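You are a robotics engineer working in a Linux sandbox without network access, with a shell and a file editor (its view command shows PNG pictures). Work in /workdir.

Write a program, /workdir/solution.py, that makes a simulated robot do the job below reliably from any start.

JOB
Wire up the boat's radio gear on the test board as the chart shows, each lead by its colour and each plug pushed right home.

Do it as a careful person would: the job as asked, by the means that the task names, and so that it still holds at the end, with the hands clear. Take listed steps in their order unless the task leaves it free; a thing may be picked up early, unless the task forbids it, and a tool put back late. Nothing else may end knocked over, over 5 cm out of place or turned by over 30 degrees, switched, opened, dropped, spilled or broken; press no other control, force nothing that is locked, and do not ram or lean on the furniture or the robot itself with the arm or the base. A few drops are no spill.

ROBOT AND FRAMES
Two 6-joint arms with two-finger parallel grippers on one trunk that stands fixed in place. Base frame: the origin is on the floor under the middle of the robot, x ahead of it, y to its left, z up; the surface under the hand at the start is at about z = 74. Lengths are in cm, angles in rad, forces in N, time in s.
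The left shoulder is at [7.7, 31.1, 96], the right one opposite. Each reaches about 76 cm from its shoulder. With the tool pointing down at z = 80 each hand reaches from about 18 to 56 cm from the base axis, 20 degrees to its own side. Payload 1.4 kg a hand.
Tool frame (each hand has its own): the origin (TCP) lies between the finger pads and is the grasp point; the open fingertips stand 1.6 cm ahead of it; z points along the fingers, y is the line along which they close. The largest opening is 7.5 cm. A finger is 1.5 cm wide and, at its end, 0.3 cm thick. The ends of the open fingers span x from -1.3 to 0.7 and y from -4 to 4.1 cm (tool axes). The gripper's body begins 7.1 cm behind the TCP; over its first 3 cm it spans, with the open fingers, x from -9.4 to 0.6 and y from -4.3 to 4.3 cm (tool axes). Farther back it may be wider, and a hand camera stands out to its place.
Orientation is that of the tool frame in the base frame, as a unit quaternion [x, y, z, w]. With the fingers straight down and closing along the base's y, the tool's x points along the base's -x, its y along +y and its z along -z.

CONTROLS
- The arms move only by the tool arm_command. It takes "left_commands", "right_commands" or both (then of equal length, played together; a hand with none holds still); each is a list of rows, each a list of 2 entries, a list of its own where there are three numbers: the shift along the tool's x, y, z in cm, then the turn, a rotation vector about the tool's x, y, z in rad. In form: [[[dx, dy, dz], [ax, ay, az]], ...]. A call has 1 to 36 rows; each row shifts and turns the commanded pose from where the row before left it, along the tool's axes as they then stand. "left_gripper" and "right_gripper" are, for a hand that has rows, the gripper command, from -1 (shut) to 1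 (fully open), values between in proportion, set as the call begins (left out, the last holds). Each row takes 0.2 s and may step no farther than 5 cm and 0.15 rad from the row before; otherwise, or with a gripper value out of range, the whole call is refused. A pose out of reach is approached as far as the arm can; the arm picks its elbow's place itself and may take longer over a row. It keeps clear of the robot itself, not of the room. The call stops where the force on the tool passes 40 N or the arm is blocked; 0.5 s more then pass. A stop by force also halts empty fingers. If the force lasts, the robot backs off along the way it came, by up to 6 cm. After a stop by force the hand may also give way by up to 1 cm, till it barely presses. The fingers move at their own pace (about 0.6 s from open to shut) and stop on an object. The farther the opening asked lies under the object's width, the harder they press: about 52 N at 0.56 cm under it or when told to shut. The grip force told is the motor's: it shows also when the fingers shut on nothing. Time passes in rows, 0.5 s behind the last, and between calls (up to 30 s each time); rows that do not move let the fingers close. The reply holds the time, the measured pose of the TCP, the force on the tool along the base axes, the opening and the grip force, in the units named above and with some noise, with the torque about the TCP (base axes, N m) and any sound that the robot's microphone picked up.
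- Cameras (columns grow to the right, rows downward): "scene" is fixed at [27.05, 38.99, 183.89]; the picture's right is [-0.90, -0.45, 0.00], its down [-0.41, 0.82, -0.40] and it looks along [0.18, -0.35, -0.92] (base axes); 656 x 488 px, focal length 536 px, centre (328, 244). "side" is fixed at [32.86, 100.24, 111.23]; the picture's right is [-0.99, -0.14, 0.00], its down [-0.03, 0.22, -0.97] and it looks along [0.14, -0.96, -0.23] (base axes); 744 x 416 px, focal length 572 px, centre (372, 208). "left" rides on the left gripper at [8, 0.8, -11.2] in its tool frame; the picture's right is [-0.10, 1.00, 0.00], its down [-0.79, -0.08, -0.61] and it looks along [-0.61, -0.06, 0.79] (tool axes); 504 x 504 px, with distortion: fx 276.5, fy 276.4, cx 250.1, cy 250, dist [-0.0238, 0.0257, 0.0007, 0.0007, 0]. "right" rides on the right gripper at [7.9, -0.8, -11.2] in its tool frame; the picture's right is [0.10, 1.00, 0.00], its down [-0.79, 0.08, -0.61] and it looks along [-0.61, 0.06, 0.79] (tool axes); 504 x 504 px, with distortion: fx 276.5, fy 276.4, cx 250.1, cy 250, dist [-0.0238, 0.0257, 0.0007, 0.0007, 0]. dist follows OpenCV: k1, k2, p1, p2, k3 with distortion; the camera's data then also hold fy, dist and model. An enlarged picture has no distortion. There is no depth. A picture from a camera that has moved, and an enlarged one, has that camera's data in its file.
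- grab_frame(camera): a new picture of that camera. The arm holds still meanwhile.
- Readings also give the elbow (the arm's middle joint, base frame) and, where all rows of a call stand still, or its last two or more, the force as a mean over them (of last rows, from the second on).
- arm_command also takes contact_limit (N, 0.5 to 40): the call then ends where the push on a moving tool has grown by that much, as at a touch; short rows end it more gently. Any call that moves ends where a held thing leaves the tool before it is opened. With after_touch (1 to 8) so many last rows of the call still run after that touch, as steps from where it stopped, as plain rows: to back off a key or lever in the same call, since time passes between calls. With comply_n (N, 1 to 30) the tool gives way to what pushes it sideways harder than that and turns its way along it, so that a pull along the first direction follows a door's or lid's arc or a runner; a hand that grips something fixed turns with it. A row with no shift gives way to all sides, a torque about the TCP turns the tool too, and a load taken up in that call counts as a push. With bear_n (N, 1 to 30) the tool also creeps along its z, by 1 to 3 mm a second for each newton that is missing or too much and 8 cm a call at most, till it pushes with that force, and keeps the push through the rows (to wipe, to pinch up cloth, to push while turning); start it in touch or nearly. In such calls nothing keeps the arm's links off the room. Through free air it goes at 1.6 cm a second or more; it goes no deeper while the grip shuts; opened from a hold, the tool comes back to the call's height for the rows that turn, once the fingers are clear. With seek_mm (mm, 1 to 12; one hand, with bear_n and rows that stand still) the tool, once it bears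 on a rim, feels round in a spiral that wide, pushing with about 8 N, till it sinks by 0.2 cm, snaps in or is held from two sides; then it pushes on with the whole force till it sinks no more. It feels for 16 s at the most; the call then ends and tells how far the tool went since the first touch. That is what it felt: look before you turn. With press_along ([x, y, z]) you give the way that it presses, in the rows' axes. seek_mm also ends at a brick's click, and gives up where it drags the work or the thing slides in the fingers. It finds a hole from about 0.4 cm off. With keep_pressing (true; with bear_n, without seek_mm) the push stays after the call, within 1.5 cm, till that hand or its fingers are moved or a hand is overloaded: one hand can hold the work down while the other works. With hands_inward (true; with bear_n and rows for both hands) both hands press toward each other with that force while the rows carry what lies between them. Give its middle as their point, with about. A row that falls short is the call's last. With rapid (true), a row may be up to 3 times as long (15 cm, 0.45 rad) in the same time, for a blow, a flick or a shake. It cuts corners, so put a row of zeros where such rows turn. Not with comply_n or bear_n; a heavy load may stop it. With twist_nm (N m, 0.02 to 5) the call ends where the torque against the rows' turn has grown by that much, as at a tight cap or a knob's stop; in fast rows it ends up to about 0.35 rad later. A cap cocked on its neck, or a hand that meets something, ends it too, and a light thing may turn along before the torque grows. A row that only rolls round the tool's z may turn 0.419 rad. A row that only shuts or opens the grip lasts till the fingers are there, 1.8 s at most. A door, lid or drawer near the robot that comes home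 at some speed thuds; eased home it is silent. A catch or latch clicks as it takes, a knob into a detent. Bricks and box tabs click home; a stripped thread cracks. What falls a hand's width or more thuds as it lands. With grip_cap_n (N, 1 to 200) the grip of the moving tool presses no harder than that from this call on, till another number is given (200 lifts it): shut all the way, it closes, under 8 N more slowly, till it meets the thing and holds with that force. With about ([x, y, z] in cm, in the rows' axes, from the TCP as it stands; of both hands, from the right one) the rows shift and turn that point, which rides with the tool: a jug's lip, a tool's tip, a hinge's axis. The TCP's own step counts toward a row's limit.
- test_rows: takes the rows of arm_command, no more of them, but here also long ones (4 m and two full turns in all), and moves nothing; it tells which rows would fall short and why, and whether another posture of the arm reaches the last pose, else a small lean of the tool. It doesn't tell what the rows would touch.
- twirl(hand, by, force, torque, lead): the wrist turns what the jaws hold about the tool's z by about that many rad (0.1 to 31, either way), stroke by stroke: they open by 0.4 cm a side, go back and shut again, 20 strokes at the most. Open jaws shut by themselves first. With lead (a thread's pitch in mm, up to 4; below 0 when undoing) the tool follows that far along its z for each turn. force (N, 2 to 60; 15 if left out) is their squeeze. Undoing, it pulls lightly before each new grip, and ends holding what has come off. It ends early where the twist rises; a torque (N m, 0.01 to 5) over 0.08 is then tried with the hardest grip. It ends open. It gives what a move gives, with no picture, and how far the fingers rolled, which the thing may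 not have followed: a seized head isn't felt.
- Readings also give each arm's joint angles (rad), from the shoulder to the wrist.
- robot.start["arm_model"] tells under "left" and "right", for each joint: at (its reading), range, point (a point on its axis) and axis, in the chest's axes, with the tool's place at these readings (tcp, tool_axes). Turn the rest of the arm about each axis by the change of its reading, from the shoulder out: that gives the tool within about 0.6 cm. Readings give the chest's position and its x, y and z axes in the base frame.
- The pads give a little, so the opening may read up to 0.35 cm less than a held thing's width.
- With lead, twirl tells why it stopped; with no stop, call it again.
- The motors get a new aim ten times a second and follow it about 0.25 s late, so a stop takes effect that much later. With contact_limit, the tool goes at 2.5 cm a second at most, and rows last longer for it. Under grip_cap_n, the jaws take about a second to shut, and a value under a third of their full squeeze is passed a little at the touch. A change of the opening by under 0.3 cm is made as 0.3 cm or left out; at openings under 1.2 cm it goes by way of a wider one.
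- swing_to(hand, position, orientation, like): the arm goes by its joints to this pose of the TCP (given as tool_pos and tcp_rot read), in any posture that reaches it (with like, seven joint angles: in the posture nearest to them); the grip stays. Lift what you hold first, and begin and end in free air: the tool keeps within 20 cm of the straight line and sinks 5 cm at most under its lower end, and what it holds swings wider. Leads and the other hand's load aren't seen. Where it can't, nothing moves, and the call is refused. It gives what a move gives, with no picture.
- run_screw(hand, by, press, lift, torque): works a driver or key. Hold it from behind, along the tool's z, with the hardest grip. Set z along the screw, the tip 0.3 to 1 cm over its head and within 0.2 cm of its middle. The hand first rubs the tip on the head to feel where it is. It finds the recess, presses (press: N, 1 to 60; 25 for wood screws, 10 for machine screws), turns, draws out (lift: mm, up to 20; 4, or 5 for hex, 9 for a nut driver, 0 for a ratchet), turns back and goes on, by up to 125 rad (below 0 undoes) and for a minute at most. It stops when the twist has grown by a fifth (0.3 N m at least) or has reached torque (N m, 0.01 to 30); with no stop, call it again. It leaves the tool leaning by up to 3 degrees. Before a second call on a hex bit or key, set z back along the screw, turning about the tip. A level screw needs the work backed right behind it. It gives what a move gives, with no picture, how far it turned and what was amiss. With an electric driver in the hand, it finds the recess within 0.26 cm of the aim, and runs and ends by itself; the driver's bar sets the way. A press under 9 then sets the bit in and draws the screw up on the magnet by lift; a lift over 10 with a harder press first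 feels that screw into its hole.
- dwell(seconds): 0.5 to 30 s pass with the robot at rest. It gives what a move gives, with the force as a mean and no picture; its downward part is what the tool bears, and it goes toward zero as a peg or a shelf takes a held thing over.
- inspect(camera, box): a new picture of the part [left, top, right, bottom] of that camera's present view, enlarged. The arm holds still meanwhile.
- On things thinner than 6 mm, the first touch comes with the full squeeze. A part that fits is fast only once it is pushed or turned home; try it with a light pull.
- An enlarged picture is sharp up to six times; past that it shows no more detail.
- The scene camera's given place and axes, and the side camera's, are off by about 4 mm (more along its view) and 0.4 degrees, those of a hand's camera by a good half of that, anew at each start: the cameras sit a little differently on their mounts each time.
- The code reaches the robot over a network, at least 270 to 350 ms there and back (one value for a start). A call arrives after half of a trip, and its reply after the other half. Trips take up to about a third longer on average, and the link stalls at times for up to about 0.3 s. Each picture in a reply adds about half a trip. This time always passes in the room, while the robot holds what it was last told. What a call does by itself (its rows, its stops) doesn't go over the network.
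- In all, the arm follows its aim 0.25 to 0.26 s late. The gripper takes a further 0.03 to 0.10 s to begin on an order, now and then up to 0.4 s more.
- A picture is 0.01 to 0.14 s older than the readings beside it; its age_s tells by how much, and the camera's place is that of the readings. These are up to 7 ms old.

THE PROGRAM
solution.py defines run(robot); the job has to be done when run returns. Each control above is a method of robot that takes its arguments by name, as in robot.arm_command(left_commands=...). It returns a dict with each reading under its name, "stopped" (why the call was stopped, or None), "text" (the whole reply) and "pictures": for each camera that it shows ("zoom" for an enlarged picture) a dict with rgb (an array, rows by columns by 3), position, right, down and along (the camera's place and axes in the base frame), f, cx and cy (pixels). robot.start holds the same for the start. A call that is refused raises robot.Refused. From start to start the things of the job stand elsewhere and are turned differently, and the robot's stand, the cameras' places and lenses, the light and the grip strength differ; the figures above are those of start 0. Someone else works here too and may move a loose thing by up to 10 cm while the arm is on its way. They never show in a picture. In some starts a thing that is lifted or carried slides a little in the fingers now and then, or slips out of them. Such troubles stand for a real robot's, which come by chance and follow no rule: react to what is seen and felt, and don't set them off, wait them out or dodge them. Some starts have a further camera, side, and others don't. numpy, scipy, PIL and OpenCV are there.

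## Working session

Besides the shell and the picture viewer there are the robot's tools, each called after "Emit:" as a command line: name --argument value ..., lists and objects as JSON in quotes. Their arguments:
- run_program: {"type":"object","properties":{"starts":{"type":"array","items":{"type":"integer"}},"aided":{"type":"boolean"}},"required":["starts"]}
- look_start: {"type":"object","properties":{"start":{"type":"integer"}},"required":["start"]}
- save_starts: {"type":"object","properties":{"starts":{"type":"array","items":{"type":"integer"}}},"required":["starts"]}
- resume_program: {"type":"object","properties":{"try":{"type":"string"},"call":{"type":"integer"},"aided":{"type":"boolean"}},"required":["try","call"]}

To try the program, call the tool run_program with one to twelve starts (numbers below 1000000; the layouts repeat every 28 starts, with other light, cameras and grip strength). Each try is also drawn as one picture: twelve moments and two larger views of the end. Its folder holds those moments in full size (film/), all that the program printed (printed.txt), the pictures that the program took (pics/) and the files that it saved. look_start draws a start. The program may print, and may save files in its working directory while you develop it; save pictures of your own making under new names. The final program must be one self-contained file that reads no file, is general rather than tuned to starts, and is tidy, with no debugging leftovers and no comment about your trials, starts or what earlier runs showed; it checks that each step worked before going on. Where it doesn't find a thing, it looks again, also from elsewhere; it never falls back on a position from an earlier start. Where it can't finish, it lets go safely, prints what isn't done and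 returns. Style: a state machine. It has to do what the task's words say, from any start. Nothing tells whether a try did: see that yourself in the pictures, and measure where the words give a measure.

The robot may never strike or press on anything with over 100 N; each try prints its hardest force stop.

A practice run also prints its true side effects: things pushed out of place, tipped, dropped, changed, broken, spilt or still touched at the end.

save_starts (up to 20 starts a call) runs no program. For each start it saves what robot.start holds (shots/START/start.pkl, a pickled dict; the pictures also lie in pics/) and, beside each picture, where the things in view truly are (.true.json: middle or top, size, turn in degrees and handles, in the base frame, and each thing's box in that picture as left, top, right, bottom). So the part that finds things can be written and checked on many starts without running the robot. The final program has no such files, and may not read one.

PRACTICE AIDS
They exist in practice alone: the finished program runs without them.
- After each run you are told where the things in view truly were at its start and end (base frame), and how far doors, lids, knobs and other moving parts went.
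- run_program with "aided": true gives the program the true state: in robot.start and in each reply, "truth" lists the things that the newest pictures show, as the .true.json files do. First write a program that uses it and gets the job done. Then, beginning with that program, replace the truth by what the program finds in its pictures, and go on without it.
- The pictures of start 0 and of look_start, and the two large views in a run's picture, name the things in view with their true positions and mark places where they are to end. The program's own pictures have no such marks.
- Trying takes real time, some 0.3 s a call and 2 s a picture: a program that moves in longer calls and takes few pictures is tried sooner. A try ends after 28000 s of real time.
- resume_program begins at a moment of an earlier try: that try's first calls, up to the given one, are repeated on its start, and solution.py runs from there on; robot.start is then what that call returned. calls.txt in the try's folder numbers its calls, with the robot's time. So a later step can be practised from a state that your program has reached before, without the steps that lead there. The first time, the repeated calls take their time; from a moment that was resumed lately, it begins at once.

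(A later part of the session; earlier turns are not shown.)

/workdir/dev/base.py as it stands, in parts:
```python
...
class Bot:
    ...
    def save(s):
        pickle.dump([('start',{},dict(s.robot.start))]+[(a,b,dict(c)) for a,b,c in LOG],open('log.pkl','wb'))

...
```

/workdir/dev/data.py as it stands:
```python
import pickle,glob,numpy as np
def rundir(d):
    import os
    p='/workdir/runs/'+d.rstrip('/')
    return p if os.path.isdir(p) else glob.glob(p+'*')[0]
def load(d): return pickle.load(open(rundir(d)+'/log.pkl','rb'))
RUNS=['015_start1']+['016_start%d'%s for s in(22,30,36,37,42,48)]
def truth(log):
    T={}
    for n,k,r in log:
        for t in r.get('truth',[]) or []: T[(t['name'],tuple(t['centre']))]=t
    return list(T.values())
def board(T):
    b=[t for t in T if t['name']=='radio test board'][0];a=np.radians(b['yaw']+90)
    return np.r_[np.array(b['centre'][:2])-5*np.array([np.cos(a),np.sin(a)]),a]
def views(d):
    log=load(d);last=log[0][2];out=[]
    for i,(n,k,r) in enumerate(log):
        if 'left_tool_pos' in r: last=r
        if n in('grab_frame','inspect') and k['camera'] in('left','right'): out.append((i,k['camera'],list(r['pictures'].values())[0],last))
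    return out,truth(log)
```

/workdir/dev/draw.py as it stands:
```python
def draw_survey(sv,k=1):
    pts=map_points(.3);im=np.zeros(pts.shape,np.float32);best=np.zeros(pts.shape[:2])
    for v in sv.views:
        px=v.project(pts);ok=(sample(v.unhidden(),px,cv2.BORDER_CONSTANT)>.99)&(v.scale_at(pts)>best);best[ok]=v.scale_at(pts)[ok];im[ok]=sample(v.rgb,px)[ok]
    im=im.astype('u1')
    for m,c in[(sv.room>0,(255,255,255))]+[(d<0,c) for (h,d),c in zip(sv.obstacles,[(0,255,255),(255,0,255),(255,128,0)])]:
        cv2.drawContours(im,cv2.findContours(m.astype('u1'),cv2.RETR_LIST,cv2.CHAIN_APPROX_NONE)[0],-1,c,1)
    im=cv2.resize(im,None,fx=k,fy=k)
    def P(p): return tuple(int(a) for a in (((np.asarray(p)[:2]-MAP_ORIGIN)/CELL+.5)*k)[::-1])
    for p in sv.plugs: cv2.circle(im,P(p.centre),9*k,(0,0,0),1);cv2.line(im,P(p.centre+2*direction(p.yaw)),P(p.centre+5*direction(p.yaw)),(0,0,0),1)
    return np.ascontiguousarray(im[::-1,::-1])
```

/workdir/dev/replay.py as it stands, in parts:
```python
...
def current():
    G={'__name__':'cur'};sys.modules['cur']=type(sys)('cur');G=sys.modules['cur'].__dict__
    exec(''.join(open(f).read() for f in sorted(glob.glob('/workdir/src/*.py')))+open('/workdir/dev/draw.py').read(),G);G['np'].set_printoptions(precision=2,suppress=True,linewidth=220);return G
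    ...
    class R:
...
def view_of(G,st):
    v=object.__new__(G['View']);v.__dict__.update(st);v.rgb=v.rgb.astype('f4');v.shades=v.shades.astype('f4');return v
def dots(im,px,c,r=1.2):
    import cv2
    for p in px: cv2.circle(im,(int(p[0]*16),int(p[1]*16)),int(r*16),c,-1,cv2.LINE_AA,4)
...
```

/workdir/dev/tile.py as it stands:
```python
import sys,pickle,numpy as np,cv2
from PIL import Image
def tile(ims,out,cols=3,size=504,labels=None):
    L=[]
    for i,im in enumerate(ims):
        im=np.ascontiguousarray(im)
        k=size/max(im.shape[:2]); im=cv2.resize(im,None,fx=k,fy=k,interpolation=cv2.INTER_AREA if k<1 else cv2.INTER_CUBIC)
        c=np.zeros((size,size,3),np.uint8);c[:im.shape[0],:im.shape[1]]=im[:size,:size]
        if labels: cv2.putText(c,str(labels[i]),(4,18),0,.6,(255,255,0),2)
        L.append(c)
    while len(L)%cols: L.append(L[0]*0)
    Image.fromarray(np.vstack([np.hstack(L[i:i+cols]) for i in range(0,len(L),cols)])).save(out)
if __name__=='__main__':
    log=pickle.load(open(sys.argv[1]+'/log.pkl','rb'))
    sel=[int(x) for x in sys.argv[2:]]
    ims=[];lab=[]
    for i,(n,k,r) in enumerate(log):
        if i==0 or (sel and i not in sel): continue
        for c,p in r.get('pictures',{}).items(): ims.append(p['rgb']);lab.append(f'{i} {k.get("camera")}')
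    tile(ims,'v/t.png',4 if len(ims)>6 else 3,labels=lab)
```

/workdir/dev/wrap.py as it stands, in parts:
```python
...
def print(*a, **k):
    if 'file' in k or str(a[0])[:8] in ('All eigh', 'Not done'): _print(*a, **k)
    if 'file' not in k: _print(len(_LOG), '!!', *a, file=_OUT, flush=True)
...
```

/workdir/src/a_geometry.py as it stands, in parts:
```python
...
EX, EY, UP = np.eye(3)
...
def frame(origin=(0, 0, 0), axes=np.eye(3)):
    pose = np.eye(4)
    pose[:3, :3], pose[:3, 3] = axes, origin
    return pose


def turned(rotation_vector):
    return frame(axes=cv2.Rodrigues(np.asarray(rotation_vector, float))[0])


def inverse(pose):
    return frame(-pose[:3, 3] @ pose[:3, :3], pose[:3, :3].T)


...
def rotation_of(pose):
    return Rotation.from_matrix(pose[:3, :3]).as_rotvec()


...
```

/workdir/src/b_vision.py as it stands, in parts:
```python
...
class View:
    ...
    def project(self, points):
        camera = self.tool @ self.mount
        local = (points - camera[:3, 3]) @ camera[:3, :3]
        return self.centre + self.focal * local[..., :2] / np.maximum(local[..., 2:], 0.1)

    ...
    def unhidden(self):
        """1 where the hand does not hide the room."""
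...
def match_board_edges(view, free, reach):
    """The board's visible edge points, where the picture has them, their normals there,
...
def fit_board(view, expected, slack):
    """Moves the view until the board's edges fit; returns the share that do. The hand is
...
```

View /workdir/v/t.png

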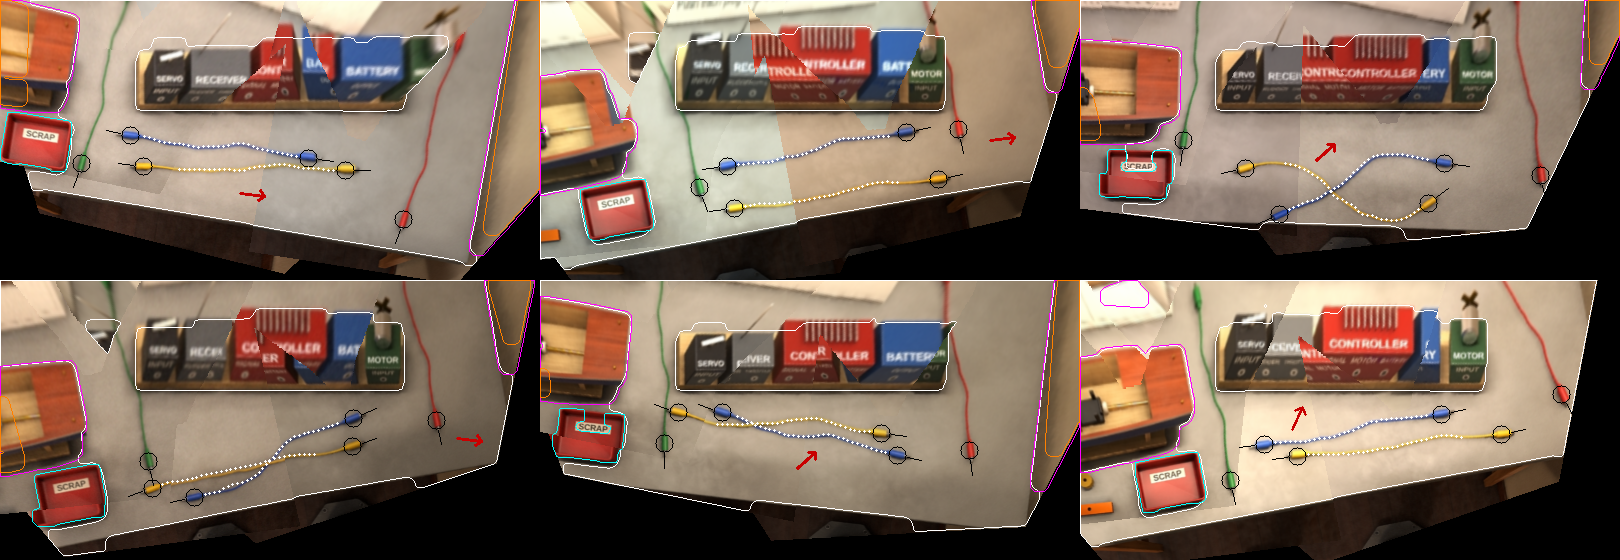

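```bash
cd /workdir && cat > /tmp/g.py <<'E'
import sys,time;sys.path.insert(0,'/workdir/dev')
from replay import *
G=current();np=G['np'];G['dev']=lambda *a:0
for run in('028_start4','028_start3','028_start5'):
  for rec in pickle.load(open(f'/tmp/slim_{run}_fit_board.pkl','rb')):
    v=view_of(G,rec[2]);t0=v.tool;s0=G['fit_board'](v,t0,.5);t1=v.tool;v.tool=t0;T=time.time();G['search_board'](v,6,.21);t2=v.tool;s=G['fit_board'](v,v.tool,1.5)
    f=lambda a,b:'%s %s'%((a-b)[:3,3],np.degrees(G['rotation_of'](a@G['inverse'](b))).round(1))
    print(rec[0],'%.2f %.2f'%(s0,s),f(t2,t0),'|',f(v.tool,t1),'%.1f'%(time.time()-T))
E
python /tmp/g.py | sed -E 's/  +/ /g; s/\[ /[/g'; awk '$1>=315 && $1<=335' runs/028_start4/dev.txt | grep -E "board|holder|skew" | cut -c1-200;  awk '$1>=400 && $1<=407' runs/028_start4/dev.txt | grep -E "board" | cut -c1-200
```

```text
18 0.50 0.49 [0. -0.6 0. ] [0. 0. 0.] | [0.01 -0.01 -0. ] [0. 0. 0.] 0.2
60 0.62 0.62 [-1.21 -0.95 0. ] [0. 0. 2.] | [-0. -0. -0.01] [0. -0. 0.] 0.2
92 0.58 0.58 [-2.06 -3.14 0. ] [0. -0. 4.] | [0.01 -0.06 -0.05] [0.1 -0.2 0.2] 0.2
243 0.61 0.62 [-3. 1.8 0. ] [0. 0. 0.] | [-0.01 0.01 -0.02] [-0. -0.1 -0. ] 0.2
329 0.47 0.38 [-3.16 1.03 0. ] [-0. -0. -2.] | [-0.5 0.32 0.1 ] [-1. -0.8 -1.5] 0.2
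453 0.70 0.55 [-2.3 3.42 0. ] [-0. -0. -2.] | [-1.82 -0.22 0.93] [1.9 -0.3 3.2] 0.2
566 0.61 0.61 [-2.4 -0.6 0. ] [0. 0. 0.] | [-0. -0. -0.01] [0. -0. 0.] 0.2
18 0.53 0.53 [0.46 1.47 0. ] [0. -0. -2.] | [-0.03 0.03 0. ] [-0.1 -0. -0.1] 0.2
52 0.62 0.61 [-1.12 1.55 0. ] [-0. -0. -2.] | [-0. 0.01 0. ] [-0. -0. -0.] 0.2
85 0.65 0.65 [-2.16 1. 0. ] [-0. 0. -2.] | [-0.01 0.01 0. ] [-0. -0. -0.] 0.2
157 0.57 0.58 [-0.95 0.36 0. ] [-0. 0. -2.] | [-0. 0.01 -0.01] [-0. -0.1 -0. ] 0.2
197 0.56 0.57 [-1.18 0.37 0. ] [-0. 0. -2.] | [-0. 0.01 -0.01] [-0. -0.1 -0. ] 0.2
269 0.58 0.59 [-0.12 0.88 0. ] [0. -0. -2.] | [-0. 0. -0.] [-0. -0. -0.] 0.2
303 0.57 0.58 [0.15 0.87 0. ] [0. 0. -2.] | [0.01 0. 0. ] [0. 0. -0.] 0.2
19 0.53 0.53 [-0.19 0.3 0. ] [-0. -0. -2.] | [-0.02 0.02 -0. ] [-0. -0.1 -0.1] 0.2
52 0.54 0.54 [1.2 1.8 0. ] [0. 0. 0.] | [0. 0.02 0.04] [-0. 0.2 -0.1] 0.2
85 0.51 0.51 [0.6 1.8 0. ] [0. 0. 0.] | [0. 0.02 0.01] [-0. 0. -0.] 0.2
131 0.58 0.57 [0.83 -0.87 0. ] [-0. -0. 2.] | [0. -0.01 0. ] [0. 0. 0.] 0.2
184 0.54 0.54 [-0.25 0.3 0. ] [-0. 0. 2.] | [-0.02 0.12 -0.11] [-0.6 -0.3 -0.2] 0.2
218 0.57 0.57 [0.05 -0.9 0. ] [-0. -0. 2.] | [-0. -0.01 -0. ] [0. -0. 0.] 0.2
272 0.53 0.52 [0.77 0.86 0. ] [-0. 0. -2.] | [0. 0.01 -0. ] [0. 0. -0.] 0.2
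305 0.53 0.53 [0.6 1.2 0. ] [0. 0. 0.] | [0. -0. 0.] [0. 0. 0.] 0.2
315 board [40.69 -4.86] -19.49 skews [ 0.37  0.47 -0.29  2.16  4.31 -0.05] [ 0.08 -0.62 -0.54 -0.31  3.42  1.68]
328 == sight_board real 1293 t 716.90
330 == steady_board real 1296 t 716.90
333 holder [-0.17  0.1   0.48] [ 1.8 -4.4  7. ]
406 board [40.98 -5.01] -19.41 skews [ 0.32  0.47 -0.24  1.53  4.13  0.29] [ 0.04 -0.56 -0.48  0.02  2.85  1.98]
```

```bash
cd /workdir && cat > /tmp/g.py <<'E'
import sys,time;sys.path.insert(0,'/workdir/dev')
from replay import *
from itertools import product
from PIL import Image
G=current();np=G['np'];G['dev']=lambda *a:0;globals().update({k:v for k,v in G.items() if not k.startswith('__')})
rec=[r for r in pickle.load(open(f'/tmp/slim_028_start4_fit_board.pkl','rb')) if r[0]==329][0]
v=view_of(G,rec[2]);t0=v.tool;R=[]
for x,y,z,yaw in product((-1.5,0,1.5),(-1.5,0,1.5),(-1.2,0),(-.1,0,.1)):
    v.tool=frame(t0[:3,3]+[x,y,z])@turned(UP*yaw)@frame(-t0[:3,3])@t0
    R.append((fit_board(v,t0,.5),(x,y,z,yaw),v.tool))
R.sort(key=lambda r:-r[0])
for s,st,t in R[:8]: print('%.2f'%s,st,(t-t0)[:3,3],np.degrees(rotation_of(t@inverse(t0))))
ims=[]
for t in (t0,R[0][2]):
    v.tool=t;im=np.clip(v.rgb*1.5,0,255).astype('u1');P,q,nn,ok=match_board_edges(v,v.unhidden(),.25);dots(im,v.project(P[~ok]),(255,0,255),.8);dots(im,v.project(P[ok]),(0,255,0),.8)
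    ims.append(np.array(Image.fromarray(im[130:330]).resize((1008,400),Image.LANCZOS)))
Image.fromarray(np.vstack(ims)).save('/workdir/v/t.png')
E
python /tmp/g.py
```

```text
0.68 (-1.5, 0, -1.2, 0) [-0.19  0.75 -1.15] [ 1.93  0.38 -0.21]
0.68 (-1.5, 1.5, -1.2, -0.1) [-0.19  0.75 -1.15] [ 1.93  0.38 -0.21]
0.68 (0, -1.5, -1.2, 0.1) [-0.19  0.75 -1.15] [ 1.93  0.37 -0.21]
0.68 (0, 0, -1.2, 0) [-0.19  0.75 -1.15] [ 1.93  0.38 -0.21]
0.68 (0, 0, -1.2, 0.1) [-0.19  0.75 -1.15] [ 1.93  0.37 -0.22]
0.68 (0, 1.5, -1.2, -0.1) [-0.19  0.75 -1.15] [ 1.93  0.38 -0.21]
0.68 (0, 1.5, -1.2, 0) [-0.19  0.75 -1.15] [ 1.93  0.38 -0.21]
0.68 (1.5, 0, -1.2, 0) [-0.19  0.75 -1.15] [ 1.93  0.38 -0.21]
```

View /workdir/v/t.png

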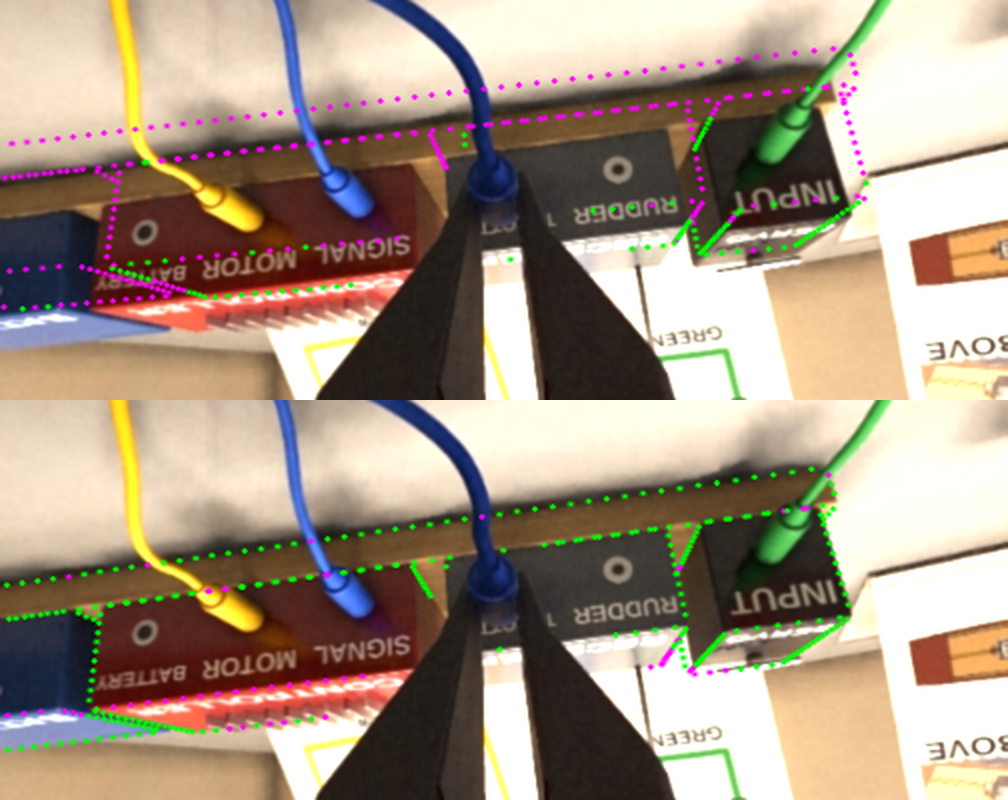

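```bash
cd /workdir; wc -l src/*.py; cat build.sh
```

```text
  184 src/a_geometry.py
  590 src/b_vision.py
  182 src/c_arms.py
  343 src/d_plan.py
  427 src/e_job.py
 1726 total
#!/bin/bash
# build.sh [final] | [RESUME_PKL]
cd /workdir
if [ "$1" = final ]; then cat src/*.py | grep -v '# dev$' > solution.py
else (cat src/*.py; echo "DEV_RESUME='$1'; DEV_FULL=${FULL:-False}; DEV_PEEK=${PEEK:-False}"; cat dev/draw.py dev/wrap.py $EXTRA) > solution.py; fi
python -m py_compile solution.py
```

```bash
cd /workdir; cat src/a_geometry.py; cat src/d_plan.py
```

```text
"""Wires the radio gear on the test board: finds the board and the leads with the hand
cameras, takes each plug, and pushes it home while the other hand holds the board down."""
from dataclasses import dataclass, replace
from itertools import product

import cv2
import numpy as np
from scipy import ndimage
from scipy.optimize import least_squares
from scipy.spatial.transform import Rotation

# ---------------------------------------------------------------------------- the things
# Board frame: origin on the table under the middle of the socket face, x into the board,
# y to the left, z up. Lengths are in cm, angles in rad, forces in N.
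TABLE_HEIGHT = 74.0
BOARD_BOXES = np.array([              # least and greatest corner
    [0, -26.5, 0.3, 10.0, 26.5, 2.1],     # wooden base
    [0, 20.85, 2.1, 7.5, 25.7, 7.05],     # servo
    [0, 9.7, 2.1, 6.6, 19.4, 6.6],        # receiver
    [0, -6.6, 2.1, 7.5, 8.1, 7.0],        # controller
    [0, -18.05, 2.1, 7.0, -8.1, 6.8],     # battery
    [0, -25.75, 2.1, 7.5, -19.8, 6.5]])   # motor
BOARD_FITTINGS = np.array([
    [5.0, 21.0, 7.0, 7.5, 25.5, 8.3],     # servo horn
    [4.7, 10.5, 6.6, 6.3, 13.5, 12.5],    # aerial
    [4.0, -3.0, 7.0, 7.5, 4.5, 8.2],      # cooling fins
    [3.2, -24.2, 6.5, 10.0, -21.4, 9.4]])  # motor can
SOCKET_HEIGHT = 3.7
RING_RADIUS = 0.611
CHART = {                             # each lead's two sockets, by their y
    'blue': (12.0, 5.8),                  # receiver THROTTLE, controller SIGNAL
    'yellow': (0.8, -22.65),              # controller MOTOR, motor INPUT
    'green': (23.2, 17.0),                # servo INPUT, receiver RUDDER
    'red': (-4.2, -13.05)}                # controller BATTERY, battery OUTPUT
PIN_LENGTH = {'yellow': 1.0, 'blue': 1.4, 'green': 1.4, 'red': 1.0}
CORD_LENGTH = {'yellow': 37.0, 'blue': 32.0, 'green': 32.0, 'red': 32.0}
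BODY_LENGTH, BODY_RADIUS, RELIEF_LENGTH, CORD_RADIUS = 2.7, 0.6, 0.9, 0.19

# Colours as (log brightness, log red/green, log blue/green), relative to the table's.
LEAD_SHADES = {'yellow': (0.25, -1.1), 'blue': (-0.5, 0.8), 'green': (-0.7, -0.45),
               'red': (1.25, -0.03)}
BOARD_SHADES = np.array([             # each box's sides, each box's top, then the table
    [-0.92, 0.23, -0.37], [-1.3, 0.02, -0.02], [-1.0, 0, 0], [-1.1, 0.6, -0.05],
    [-1.14, -0.16, 0.33], [-1.27, -0.13, -0.15],
    [-0.6, 0.19, -0.29], [-0.6, 0, 0.03], [-0.27, -0.04, 0.07], [-0.66, 0.85, -0.09],
    [-0.54, -0.49, 0.59], [-0.8, -0.28, -0.25], [-0.25, 0, 0]])
SHADE_WEIGHTS = np.array([0.35, 1, 1])

# ---------------------------------------------------------------------------- the robot
SIDES = {'left': 1, 'right': -1}
JOINT_MIN = np.array([-2.583, -1.536, 0.035, -1.536, 0.035, -2.059])
JOINT_MAX = np.array([3.019, 2.059, 3.054, 1.536, 3.107, 2.059])
JOINT_STIFFNESS = np.array([8000, 8000, 8000, 1000, 1000, 1000.0])      # N cm / rad
UPPER_ARM, FOREARM, FOREARM_BEND = 26.4, 25.224, np.arctan2(6, 24.5)
FULL_OPENING = 7.5
FINGER_HEEL = np.array([0.7, 0, 1.6])     # lowest corner of the fingers when they lean forward
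FINGER_SECTIONS = [(1.6, -0.8, 0.3), (-1, -2.7, 0.95), (-3, -4.2, 1.8),      # z, front x,
                   (-5.3, -6.8, 2.6), (-7, -9.4, 2.6)]                       # thickness
STAND_CORNER = np.array([14.0, 85.5])      # x and z of the front top edge of the robot's stand
SKEW_PIVOT = np.array([0, 0, -5.0])       # the readings' angular error turns about here

EX, EY, UP = np.eye(3)
rad = np.radians


# ---------------------------------------------------------------------------- geometry
def unit(v):
    return v / np.maximum(np.linalg.norm(v, axis=-1, keepdims=True), 1e-9)


def wrap(angle):
    return (angle + np.pi) % (2 * np.pi) - np.pi


def direction(yaw, rise=0.0):
    return np.array([np.cos(yaw) * np.cos(rise), np.sin(yaw) * np.cos(rise), np.sin(rise)])


def frame(origin=(0, 0, 0), axes=np.eye(3)):
    pose = np.eye(4)
    pose[:3, :3], pose[:3, 3] = axes, origin
    return pose


def turned(rotation_vector):
    return frame(axes=cv2.Rodrigues(np.asarray(rotation_vector, float))[0])


def inverse(pose):
    return frame(-pose[:3, 3] @ pose[:3, :3], pose[:3, :3].T)


def apply(pose, points):
    return np.asarray(points, float) @ pose[:3, :3].T + pose[:3, 3]


def rotation_of(pose):
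    return Rotation.from_matrix(pose[:3, :3]).as_rotvec()


def on_table(x, y, yaw):
    return frame([x, y, TABLE_HEIGHT]) @ turned(UP * yaw)


def hand_pose(point, yaw, pitch, roll=0.0, tool_point=(0, 0, 0)):
    """The fingers point down, lean forward by pitch and sideways by roll, head along yaw,
    and have tool_point at point."""
    return (frame(point) @ turned(UP * yaw) @ turned(EX * roll) @ turned(EY * (np.pi - pitch))
            @ frame(-np.asarray(tool_point, float)))


def between(start, end, share):
    """The pose part of the way along the straight line from start to end."""
    pose = start @ turned(share * rotation_of(inverse(start) @ end))
    pose[:3, 3] = (1 - share) * start[:3, 3] + share * end[:3, 3]
    return pose


def robust(errors):
    """Residuals for least squares in which outliers count little."""
    return np.sign(errors) * np.sqrt(np.log1p(errors ** 2))


def best_fit(residuals, start, scale=1.0):
    """Least squares from a start, for unknowns that may be off by about `scale`."""
    start = np.asarray(start, float)
    step = least_squares(lambda step: residuals(start + step * scale), np.zeros(len(start))).x
    return start + step * scale


# ---------------------------------------------------------------------------- kinematics
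def tool_pose(side, joints):
    sign = SIDES[side]
    out = direction(-sign * joints[0])
    across = np.cross(UP, out)

    def link(angle):
        return np.sin(angle) * out + np.cos(angle) * UP

    last = link(joints[1:4].sum())
    wrist = (np.array([6, 30 * sign, 96]) + 2 * out + UPPER_ARM * link(joints[1])
             + FOREARM * link(joints[1] + joints[2] - FOREARM_BEND) + 7.4 * last)
    z = np.sin(joints[4]) * last - sign * np.cos(joints[4]) * across
    level = np.cross(across, last)
    x = np.cos(joints[5]) * level - sign * np.sin(joints[5]) * np.cross(z, level)
    return frame(wrist + 4.4 * x + 16.63 * z, np.stack([x, np.cross(z, x), z], 1))


def joints_for(side, pose):
    """Joint angles for a tool pose; beyond the arm's length they fall outside their range."""
    sign = SIDES[side]
    x, z = pose[:3, 0], pose[:3, 2]
    wrist = pose[:3, 3] - 4.4 * x - 16.63 * z - [6, 30 * sign, 96]
    bearing = np.arctan2(wrist[1], wrist[0])
    out = direction(bearing)
    across = np.array([-out[1], out[0], 0])
    last = unit(z - (z @ across) * across)
    ahead, high = (wrist - 7.4 * last) @ out - 2, (wrist - 7.4 * last)[2]
    cosine = (ahead ** 2 + high ** 2 - UPPER_ARM ** 2 - FOREARM ** 2) / (2 * UPPER_ARM * FOREARM)
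    bend = np.arccos(np.clip(cosine, -1, 1))
    shoulder = np.arctan2(ahead, high) - np.arctan2(FOREARM * np.sin(bend),
                                                    UPPER_ARM + FOREARM * np.cos(bend))
    elbow = bend + FOREARM_BEND
    tilt = np.arctan2(last @ out, last[2]) % (2 * np.pi) - shoulder - elbow
    level = last[2] * out - (last @ out) * UP
    roll = np.arctan2(np.linalg.det([level, x, z]), level @ x)
    return np.array([-sign * bearing, shoulder, elbow, tilt,
                     np.arccos(np.clip(-sign * (z @ across), -1, 1)), -sign * roll])


def joint_margin(joints):
    """How far the joints are from their limits and the elbow from being straight."""
    return min((joints - JOINT_MIN).min(), (JOINT_MAX - joints).min(),
               (joints[2] - FOREARM_BEND - 0.2) / 2)


def deflection(side, joints, tool_point, force):
    """How far the soft joints have to be aimed beyond their place to exert a force."""
    place = apply(tool_pose(side, joints), tool_point)
    torques = [(apply(tool_pose(side, joints + 1e-5 * axis), tool_point) - place) @ force / 1e-5
               for axis in np.eye(6)]
    return np.array(torques) / JOINT_STIFFNESS


# ---------------------------------------------------------------------------- planning
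HOVER = 4.5           # the hand looks at a plug from this far above its grip
CARRY_HEIGHT = 9.5
DRAW_HEIGHT = 28.0    # a plug lifted this high draws the other end of its lead
DRAW_REACH = 15.0     # to this far before it
GATE_GAP = 5.0        # the hand looks at the board with the pin this far from it
RUN_UP_GAP = 2.6      # the pin is lined up in runs from this far before the socket
READY_GAP = 0.7       # to this far


def lifted(pose, height):
    return frame(UP * height) @ pose


def shortfall(value, wanted):
    return np.maximum(0.0, 1 - value / wanted) ** 2


def hand_spheres(opening):
    """Centres and radii that cover the fingers, the gripper, its camera and the wrist."""
    spheres = [[x, sign * (opening / 2 + thick), z, 0] for z, front, thick in FINGER_SECTIONS
               for x in (front, (front + 0.7) / 2, 0.7) for sign in (1, -1)]
    spheres += [[x, y, -8.2, 1.1] for x in (-8.4, -4.4, -0.4) for y in (-3.4, 0, 3.4)]
    spheres += [[8, y, -11.2, 1.8] for y in (-0.8, 0.8)]
    spheres += [[-4.4, 0, z, 4.5] for z in (-13, -18, -23)]
    return np.array(spheres)


def room_for_hand(survey, pose, opening):
    spheres = hand_spheres(opening)
    return survey.clearance(apply(pose, spheres[:, :3]), spheres[:, 3])


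@dataclass
class Grip:
    """A way to take something that lies on the table, the fingers' heels beside it."""
    arm: Arm
    pitch: float
    roll: float = 0.0
    twist: float = 0.0        # of the hand against the plug; the shutting fingers take it out
    backward: bool = False    # the hand heads toward the cord, not toward the pin
    opening: float = 3.2
    cost: float = 0.0

    def heading(self, yaw):
        return wrap(yaw + np.pi * self.backward)

    def pose(self, centre, yaw):
        """The hand's pose for a plug with this centre and yaw."""
        depth = (BODY_RADIUS - 0.8 * abs(np.sin(self.roll))) / np.cos(self.roll)
        behind = 1 - 1.2 * self.pitch if self.backward else 0.7
        return (frame(centre) @ turned(UP * self.heading(yaw)) @ turned(EX * self.roll)
                @ hand_pose([-behind, 0, -depth], 0, self.pitch, tool_point=FINGER_HEEL))

    def onto(self, plug):
        return self.pose(plug.centre, plug.yaw + self.twist)


@dataclass
class Task:
    """To take a plug or a piece of its cord, and put it into a socket or down on a spot."""
    piece: Plug
    grip: Grip
    cost: float
    socket: float = None
    spot: Plug = None
    summit: np.ndarray = None     # where it is lifted to on the way, to draw the lead out

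    def resembles(self, other):
        return (self.grip.arm is other.grip.arm and self.grip.backward == other.grip.backward
                and (self.socket is None) == (other.socket is None)
                and np.linalg.norm(self.piece.centre - other.piece.centre) < 2.5)


def in_the_way(survey, plug, opening):
    """How much other leads, or the table's edge, are where the fingers come down; infinite
    if they would come down round a seated plug or its cord, or pinch two cords."""
    pose = frame(plug.centre) @ turned(UP * plug.yaw)
    gap = look_up(survey.overhead, apply(pose, np.outer([-2, -1, 0, 1], EX))).min() - opening / 2
    across = apply(pose, [[x, y, 0] for x in np.arange(-1.2, 0.7, 0.2)
                          for y in np.arange(-opening / 2 - 0.4, opening / 2 + 0.5, 0.2)])
    others = look_up(survey.clutter[plug.colour], across)
    if gap < 1.1 or (plug.remainder and others.min() < 0.6):
        return np.inf
    return (12 * np.mean(others < 0) + 2 * np.mean(look_up(survey.room, across) < 0)
            + 8 * shortfall(gap, 2.6))


def grips_for(survey, plug, arm, backward, pitches, rolls):
    """The ways in which this arm can take this plug, the best first."""
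    grips = []
    crowding = {opening: in_the_way(survey, plug, opening) for opening in (3.2, 2.4)}
    for pitch, roll, twist in product(pitches, rolls, (0, 12, -12, 24, -24)):
        for opening in (3.2, 2.4)[:1 + (abs(twist) < 20)]:
            grip = Grip(arm, rad(pitch), rad(roll), rad(twist), backward, opening)
            pose = grip.onto(plug)
            margin = arm.margin(pose, lifted(pose, CARRY_HEIGHT))
            if margin < 0.07:
                break
            room = room_for_hand(survey, pose, opening)
            if room > 0 and np.isfinite(crowding[opening]):
                grip.cost = (abs(pitch - pitches[0]) / 25 + (roll / 12) ** 2 + (twist / 20) ** 2
                             + (3.2 - opening) + 3 * shortfall(margin, 0.3)
                             + 4 * shortfall(room, 1.5) + crowding[opening])
                grips.append(grip)
    return sorted(grips, key=lambda grip: grip.cost)


def socket_point(socket):
    return np.array([0, socket, SOCKET_HEIGHT])


def holding_pose(survey, arm, socket):
    """Where the shut fingers of this arm best press the board down while the other hand
    pushes at this socket: on a module's flat top, as upright as the arm's length allows."""
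    shoulder = apply(inverse(arm.rig.board), [6, 30 * SIDES[arm.side], 96])
    options = []
    for box in BOARD_BOXES[1:]:
        for y, pitch in product(np.linspace(box[1] + 2.2, box[4] - 2.2, 4), range(20, 66, 5)):
            apart = (y - socket) * SIDES[arm.side]
            spot = np.array([1.8, y, box[5]])
            pose = hand_pose(spot, np.arctan2(*(spot - shoulder)[1::-1]), rad(pitch),
                             tool_point=FINGER_HEEL)
            if apart > 14 and arm.margin(pose, lifted(pose, 9)) > 0.12:
                room = room_for_hand(survey, lifted(pose, 1.5), 0)
                options.append((abs(apart - 19) / 8 + pitch / 20 + 5 * shortfall(room, 1.2), pose))
    return min(options, key=lambda option: option[0])[1] if options else None


def plugging_cost(survey, arm, pitch, socket):
    """How awkward it is for this arm to push a plug into this socket; infinite if it cannot."""
    seat = Grip(arm, pitch).pose(socket_point(socket) - EX * BODY_LENGTH / 2, 0)
    pushing = arm.solve(seat) + arm.push(seat, FINGER_HEEL, 24 * EX)
    margin = min(arm.margin(seat, frame([-GATE_GAP - 2, 0, 6]) @ seat), joint_margin(pushing) + 0.1)
    if margin < 0.1 or holding_pose(survey, arm.rig.other(arm), socket) is None:
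        return np.inf
    return 3 * shortfall(margin, 0.3) + 2 * (arm.solve(seat)[4] - np.pi / 2) ** 2


def route(grip, start, spot, summit=None):
    """The hand's poses on the way from where it took a piece to above a spot."""
    first, last = grip.heading(start.yaw + grip.twist), grip.heading(spot.yaw)
    origin = start.centre + UP * CARRY_HEIGHT - min(start.remainder, 4) * direction(start.yaw)
    goal = spot.centre + UP * 6
    poses = [grip.pose(origin, first + np.pi * grip.backward)]
    lean, delay = 0.0, 1
    if summit is not None:
        origin, first, lean, delay = summit, 0.0, rad(28) - grip.pitch, 3
    for share in np.linspace(0, 1, 7):
        centre = origin + (goal - origin) * [share ** delay, share, share]
        poses.append(grip.pose(centre, first + share * (last - first) + np.pi * grip.backward)
                     @ turned(-EY * lean * (1 - share)))
    return poses


class Lead:
    """What can be done next with one lead."""

    def __init__(self, survey, rig, colour):
        self.survey, self.rig, self.colour = survey, rig, colour
        self.free = [socket for socket in CHART[colour] if socket not in survey.seated]
        self.seated = [seated_plug(colour, socket) for socket in CHART[colour]
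                       if socket in survey.seated]
        self.plugs = [plug for plug in survey.plugs if plug.colour == colour]
        self.clutter = survey.clutter[colour]
        self.socket_costs = {(arm, pitch, socket): plugging_cost(survey, arm, rad(pitch), socket)
                             for arm, pitch, socket in product(rig.arms, (35, 42), self.free)}

    def mate(self, plug):
        """The plug at the other end of the cord, if it shows."""
        return next((other for other in self.seated + self.plugs
                     if np.linalg.norm(other.centre - plug.centre) > 2.7), None)

    def summit(self, plug):
        """Where to lift a plug to if the other end of its lead lies far back, so that it is
        drawn out in front of the board; else None."""
        if self.seated or plug.remainder or plug.centre[0] > -2.5:
            return None
        mate = self.mate(plug)
        cord = [mate.tail] if mate else self.survey.trace_cord(plug, CORD_LENGTH[self.colour])
        if (mate.centre if mate else cord[-1])[0] < -2.5:
            return None
        lanes = min(cord, key=lambda point: abs(point[0]))[1] + np.arange(-6, 6.1, 0.5)
        grid = np.stack(np.meshgrid(np.arange(-14, 5), lanes), -1)
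        room = look_up(np.minimum(self.survey.room, self.survey.overhead - 2), grid).min(1)
        y = lanes[np.argmin(5 * shortfall(room, 5) + np.linspace(-0.6, 0.6, len(lanes)) ** 2)]
        xs = np.arange(-24, -20.9, 0.5)
        over_table = look_up(self.survey.room, np.c_[xs, np.full(len(xs), y)]) > 0.5
        return np.array([xs[over_table | (xs == xs[-1])][0], y, DRAW_HEIGHT])

    def plugging_tasks(self, plug):
        """The ways to take a plug as it lies and put it into a free socket."""
        mate = self.mate(plug)
        if self.summit(plug) is not None:
            return
        for arm in self.rig.arms:
            grips = grips_for(self.survey, plug, arm, False, (35, 42), (0, 7, -7, 14, -14))
            for pitch, socket in product((35, 42), self.free):
                grip = next((grip for grip in grips if grip.pitch == rad(pitch)), None)
                if grip and np.isfinite(self.socket_costs[arm, pitch, socket]):
                    cost = grip.cost + self.socket_costs[arm, pitch, socket]
                    if mate and not self.seated:
                        span = np.linalg.norm(mate.centre - socket_point(socket))
                        cost += (min(1.5, max(0, CORD_LENGTH[self.colour] - span) / 8)
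                                 + 3 * shortfall(look_up(self.survey.overhead, mate.centre), 12))
                    yield Task(plug, grip, cost, socket)

    def open_places(self):
        """Places where a plug would lie in the open, and how crowded each is."""
        places = map_points(BODY_RADIUS)[::7, ::7].reshape(-1, 3)
        room = look_up(self.survey.room, places)
        crowding = (8 * shortfall(room, 6) + 8 * shortfall(look_up(self.clutter, places), 3.5)
                    + 12 * shortfall(look_up(self.survey.overhead, places), 6))
        kept = (places[:, 0] < -5) & (room > 3) & (crowding < 6)
        return places[kept], crowding[kept]

    def retaking_cost(self, spot):
        """How awkward it would be to plug from this spot."""
        costs = [np.inf]
        for arm in self.rig.arms:
            pose = Grip(arm, rad(35)).onto(spot)
            margin = arm.margin(pose)
            if margin > 0.07:
                costs.append(3 * shortfall(margin, 0.45)
                             + 4 * shortfall(room_for_hand(self.survey, pose, 3.2), 2.5)
                             + min(self.socket_costs[arm, 35, socket] for socket in self.free))
        return min(costs)

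    def covering(self, start, ends):
        """How much a straight cord from a start to each end would lie over other leads' plugs."""
        chords, costs = ends - start, 0.0
        for plug in self.survey.plugs:
            if plug.colour != self.colour:
                shares = np.clip(chords @ (plug.centre - start) / (chords ** 2).sum(1), 0, 1)
                gaps = np.linalg.norm(start + shares[:, None] * chords - plug.centre, axis=1)
                costs = costs + 4 * shortfall(gaps, 4.5)
        return costs

    def spot_costs(self, piece, grip, mate, leeway):
        """For plugs that lie at open places (columns) and point in all directions (rows):
        the spots for the piece, and how far each is from what is wanted: in the open, with
        the cord neither taut nor in a heap."""
        places, crowding = self.open_places()
        yaws = rad(np.arange(-180, 180, 12))[:, None]
        turns = grip.heading(yaws) - grip.heading(piece.yaw + grip.twist)
        axes = np.stack([np.cos(yaws), np.sin(yaws), 0 * yaws], -1)
        spots = places - min(piece.remainder, 10) * axes
        costs = (crowding + 0.1 * turns ** 2 + 99 * (look_up(self.survey.room, spots) < 2)
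                 + 2 * shortfall(look_up(self.clutter, places + 2 * axes).clip(0), 1.5)
                 + 2 * shortfall(look_up(self.survey.room, places - 7 * axes).clip(0), 2))
        if not mate:
            return spots, yaws, costs + np.linalg.norm(places - piece.centre, axis=1) / 5
        chords = (spots - 2.25 * axes - mate.tail)[..., :2]
        leaving = wrap(np.arctan2(chords[..., 1], chords[..., 0]) - mate.yaw - np.pi)
        before = wrap(np.arctan2(*(piece.tail - mate.tail)[1::-1]) - mate.yaw - np.pi)
        curl = before + wrap(piece.yaw + grip.twist - before - mate.yaw - np.pi)
        bends = abs(np.array([leaving, curl + turns - leaving]))
        slack = (CORD_LENGTH[self.colour] - piece.remainder - np.linalg.norm(chords, axis=-1)
                 - 4.5 * (bends - np.sin(bends.clip(0, np.pi))).sum(0))
        costs += ((slack - 4) / leeway) ** 2 + 99 * (slack < 2) + self.covering(mate.tail, places)
        costs += 8 * shortfall(np.linalg.norm((places - mate.centre)[:, :2], axis=1), 9)
        return spots, yaws, costs

    def laying_task(self, piece, grip, mate, summit=None, leeway=9):
        """The best way to lay a piece, taken with this grip, so that its plug is easy to take."""
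        spots, yaws, costs = self.spot_costs(piece, grip, mate, leeway)
        best = None
        for index in np.argsort(costs, None)[:2500]:
            turn, place = np.unravel_index(index, costs.shape)
            spot, cost = Plug(self.colour, spots[turn, place], yaws[turn, 0]), costs[turn, place]
            if cost > (best.cost - grip.cost if best else 25):
                break
            pose = grip.pose(spot.centre, spot.yaw)
            if grip.arm.margin(pose) > 0.08:
                plug = replace(spot, centre=spot.centre + min(piece.remainder, 10) * direction(spot.yaw))
                cost += (grip.cost + min(self.retaking_cost(plug), 6 if summit is None else 2.5)
                         + 4 * shortfall(room_for_hand(self.survey, pose, 3.2), 2))
                if (cost < (best.cost if best else np.inf)
                        and grip.arm.margin(*route(grip, piece, spot, summit)) > 0.03):
                    best = Task(piece, grip, cost, spot=spot, summit=summit)
        return best

    def laying_tasks(self, piece, mate, leeway=None):
        """The ways to take a piece from either end and lay it out anew."""
        summit, leeway = self.summit(piece), leeway or (9 if self.seated else 5)
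        if summit is not None:
            mate = Plug(self.colour, (summit + EX * DRAW_REACH) * [1, 1, 0], 0)
        for arm, backward in product(self.rig.arms, (False, True)):
            grips = (grips_for(self.survey, piece, arm, backward, (15,), (0,)) if piece.remainder else
                     grips_for(self.survey, piece, arm, backward, (20, 10, 35), (0, 7, -7, 14, -14, 21, -21)))
            task = grips and self.laying_task(piece, grips[0], mate, summit, leeway)
            if task:
                task.cost += piece.remainder / 2
                yield task

    def cord_pieces(self):
        """Pieces of cord by which a loose plug can be moved, each with the lead's other plug."""
        length = CORD_LENGTH[self.colour]
        for plug in self.plugs:
            cord = self.survey.trace_cord(plug, 15)
            for index in range(2, len(cord) - 2, 2):
                yield self.piece_of(cord[::-1], -1 - index, index + 2.25), self.mate(plug)
        for plug in self.seated + (self.plugs if len(self.plugs) < len(self.free) else []):
            cord = self.survey.trace_cord(plug, length)
            for index in range(len(cord) - 3, 11, -2):
                yield self.piece_of(cord, index, length - index + 2.25), plug

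    def piece_of(self, cord, index, remainder):
        along = cord[index + 2] - cord[index - 2]
        return Plug(self.colour, np.r_[cord[index, :2], BODY_RADIUS], np.arctan2(along[1], along[0]),
                    remainder=remainder)

    def parting_task(self):
        """How to draw the lead to the right until all of it lies before its own sockets;
        None if it does."""
        if self.seated or not self.plugs:
            return None
        piece = min(self.plugs, key=lambda plug: plug.centre[1])
        mate = self.mate(piece) or Plug(
            self.colour, piece.tail - CORD_LENGTH[self.colour] * direction(piece.yaw), piece.yaw + np.pi)
        if mate.centre[1] < max(self.free) + 2.5:
            return None
        drawn = Plug(self.colour, np.array([mate.centre[0], max(self.free) - 5, BODY_RADIUS]), np.pi / 2)
        return min(self.laying_tasks(piece, drawn, 2.5), key=lambda task: task.cost, default=None)

    def next_task(self, fair_cost, failures):
        """Plugging if it costs no more than is fair; else laying a plug out anew; else moving
        it by its cord. What has failed before costs more."""
        stages = [
            (task for plug in self.plugs for task in self.plugging_tasks(plug)),
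            (task for plug in self.plugs for task in self.laying_tasks(plug, self.mate(plug))),
            (task for piece, mate in self.cord_pieces() for task in self.laying_tasks(piece, mate))]
        best = None
        for stage, least in zip(stages, (0, fair_cost, fair_cost + 2)):
            if best and best.cost <= least:
                break
            for task in stage:
                repeats = sum(task.resembles(failure) for failure in failures)
                task.cost = least + task.cost / (3 if least else 1) + 2 * repeats ** 2
                if repeats < 3 and (best is None or task.cost < best.cost):
                    best = task
        return best
```

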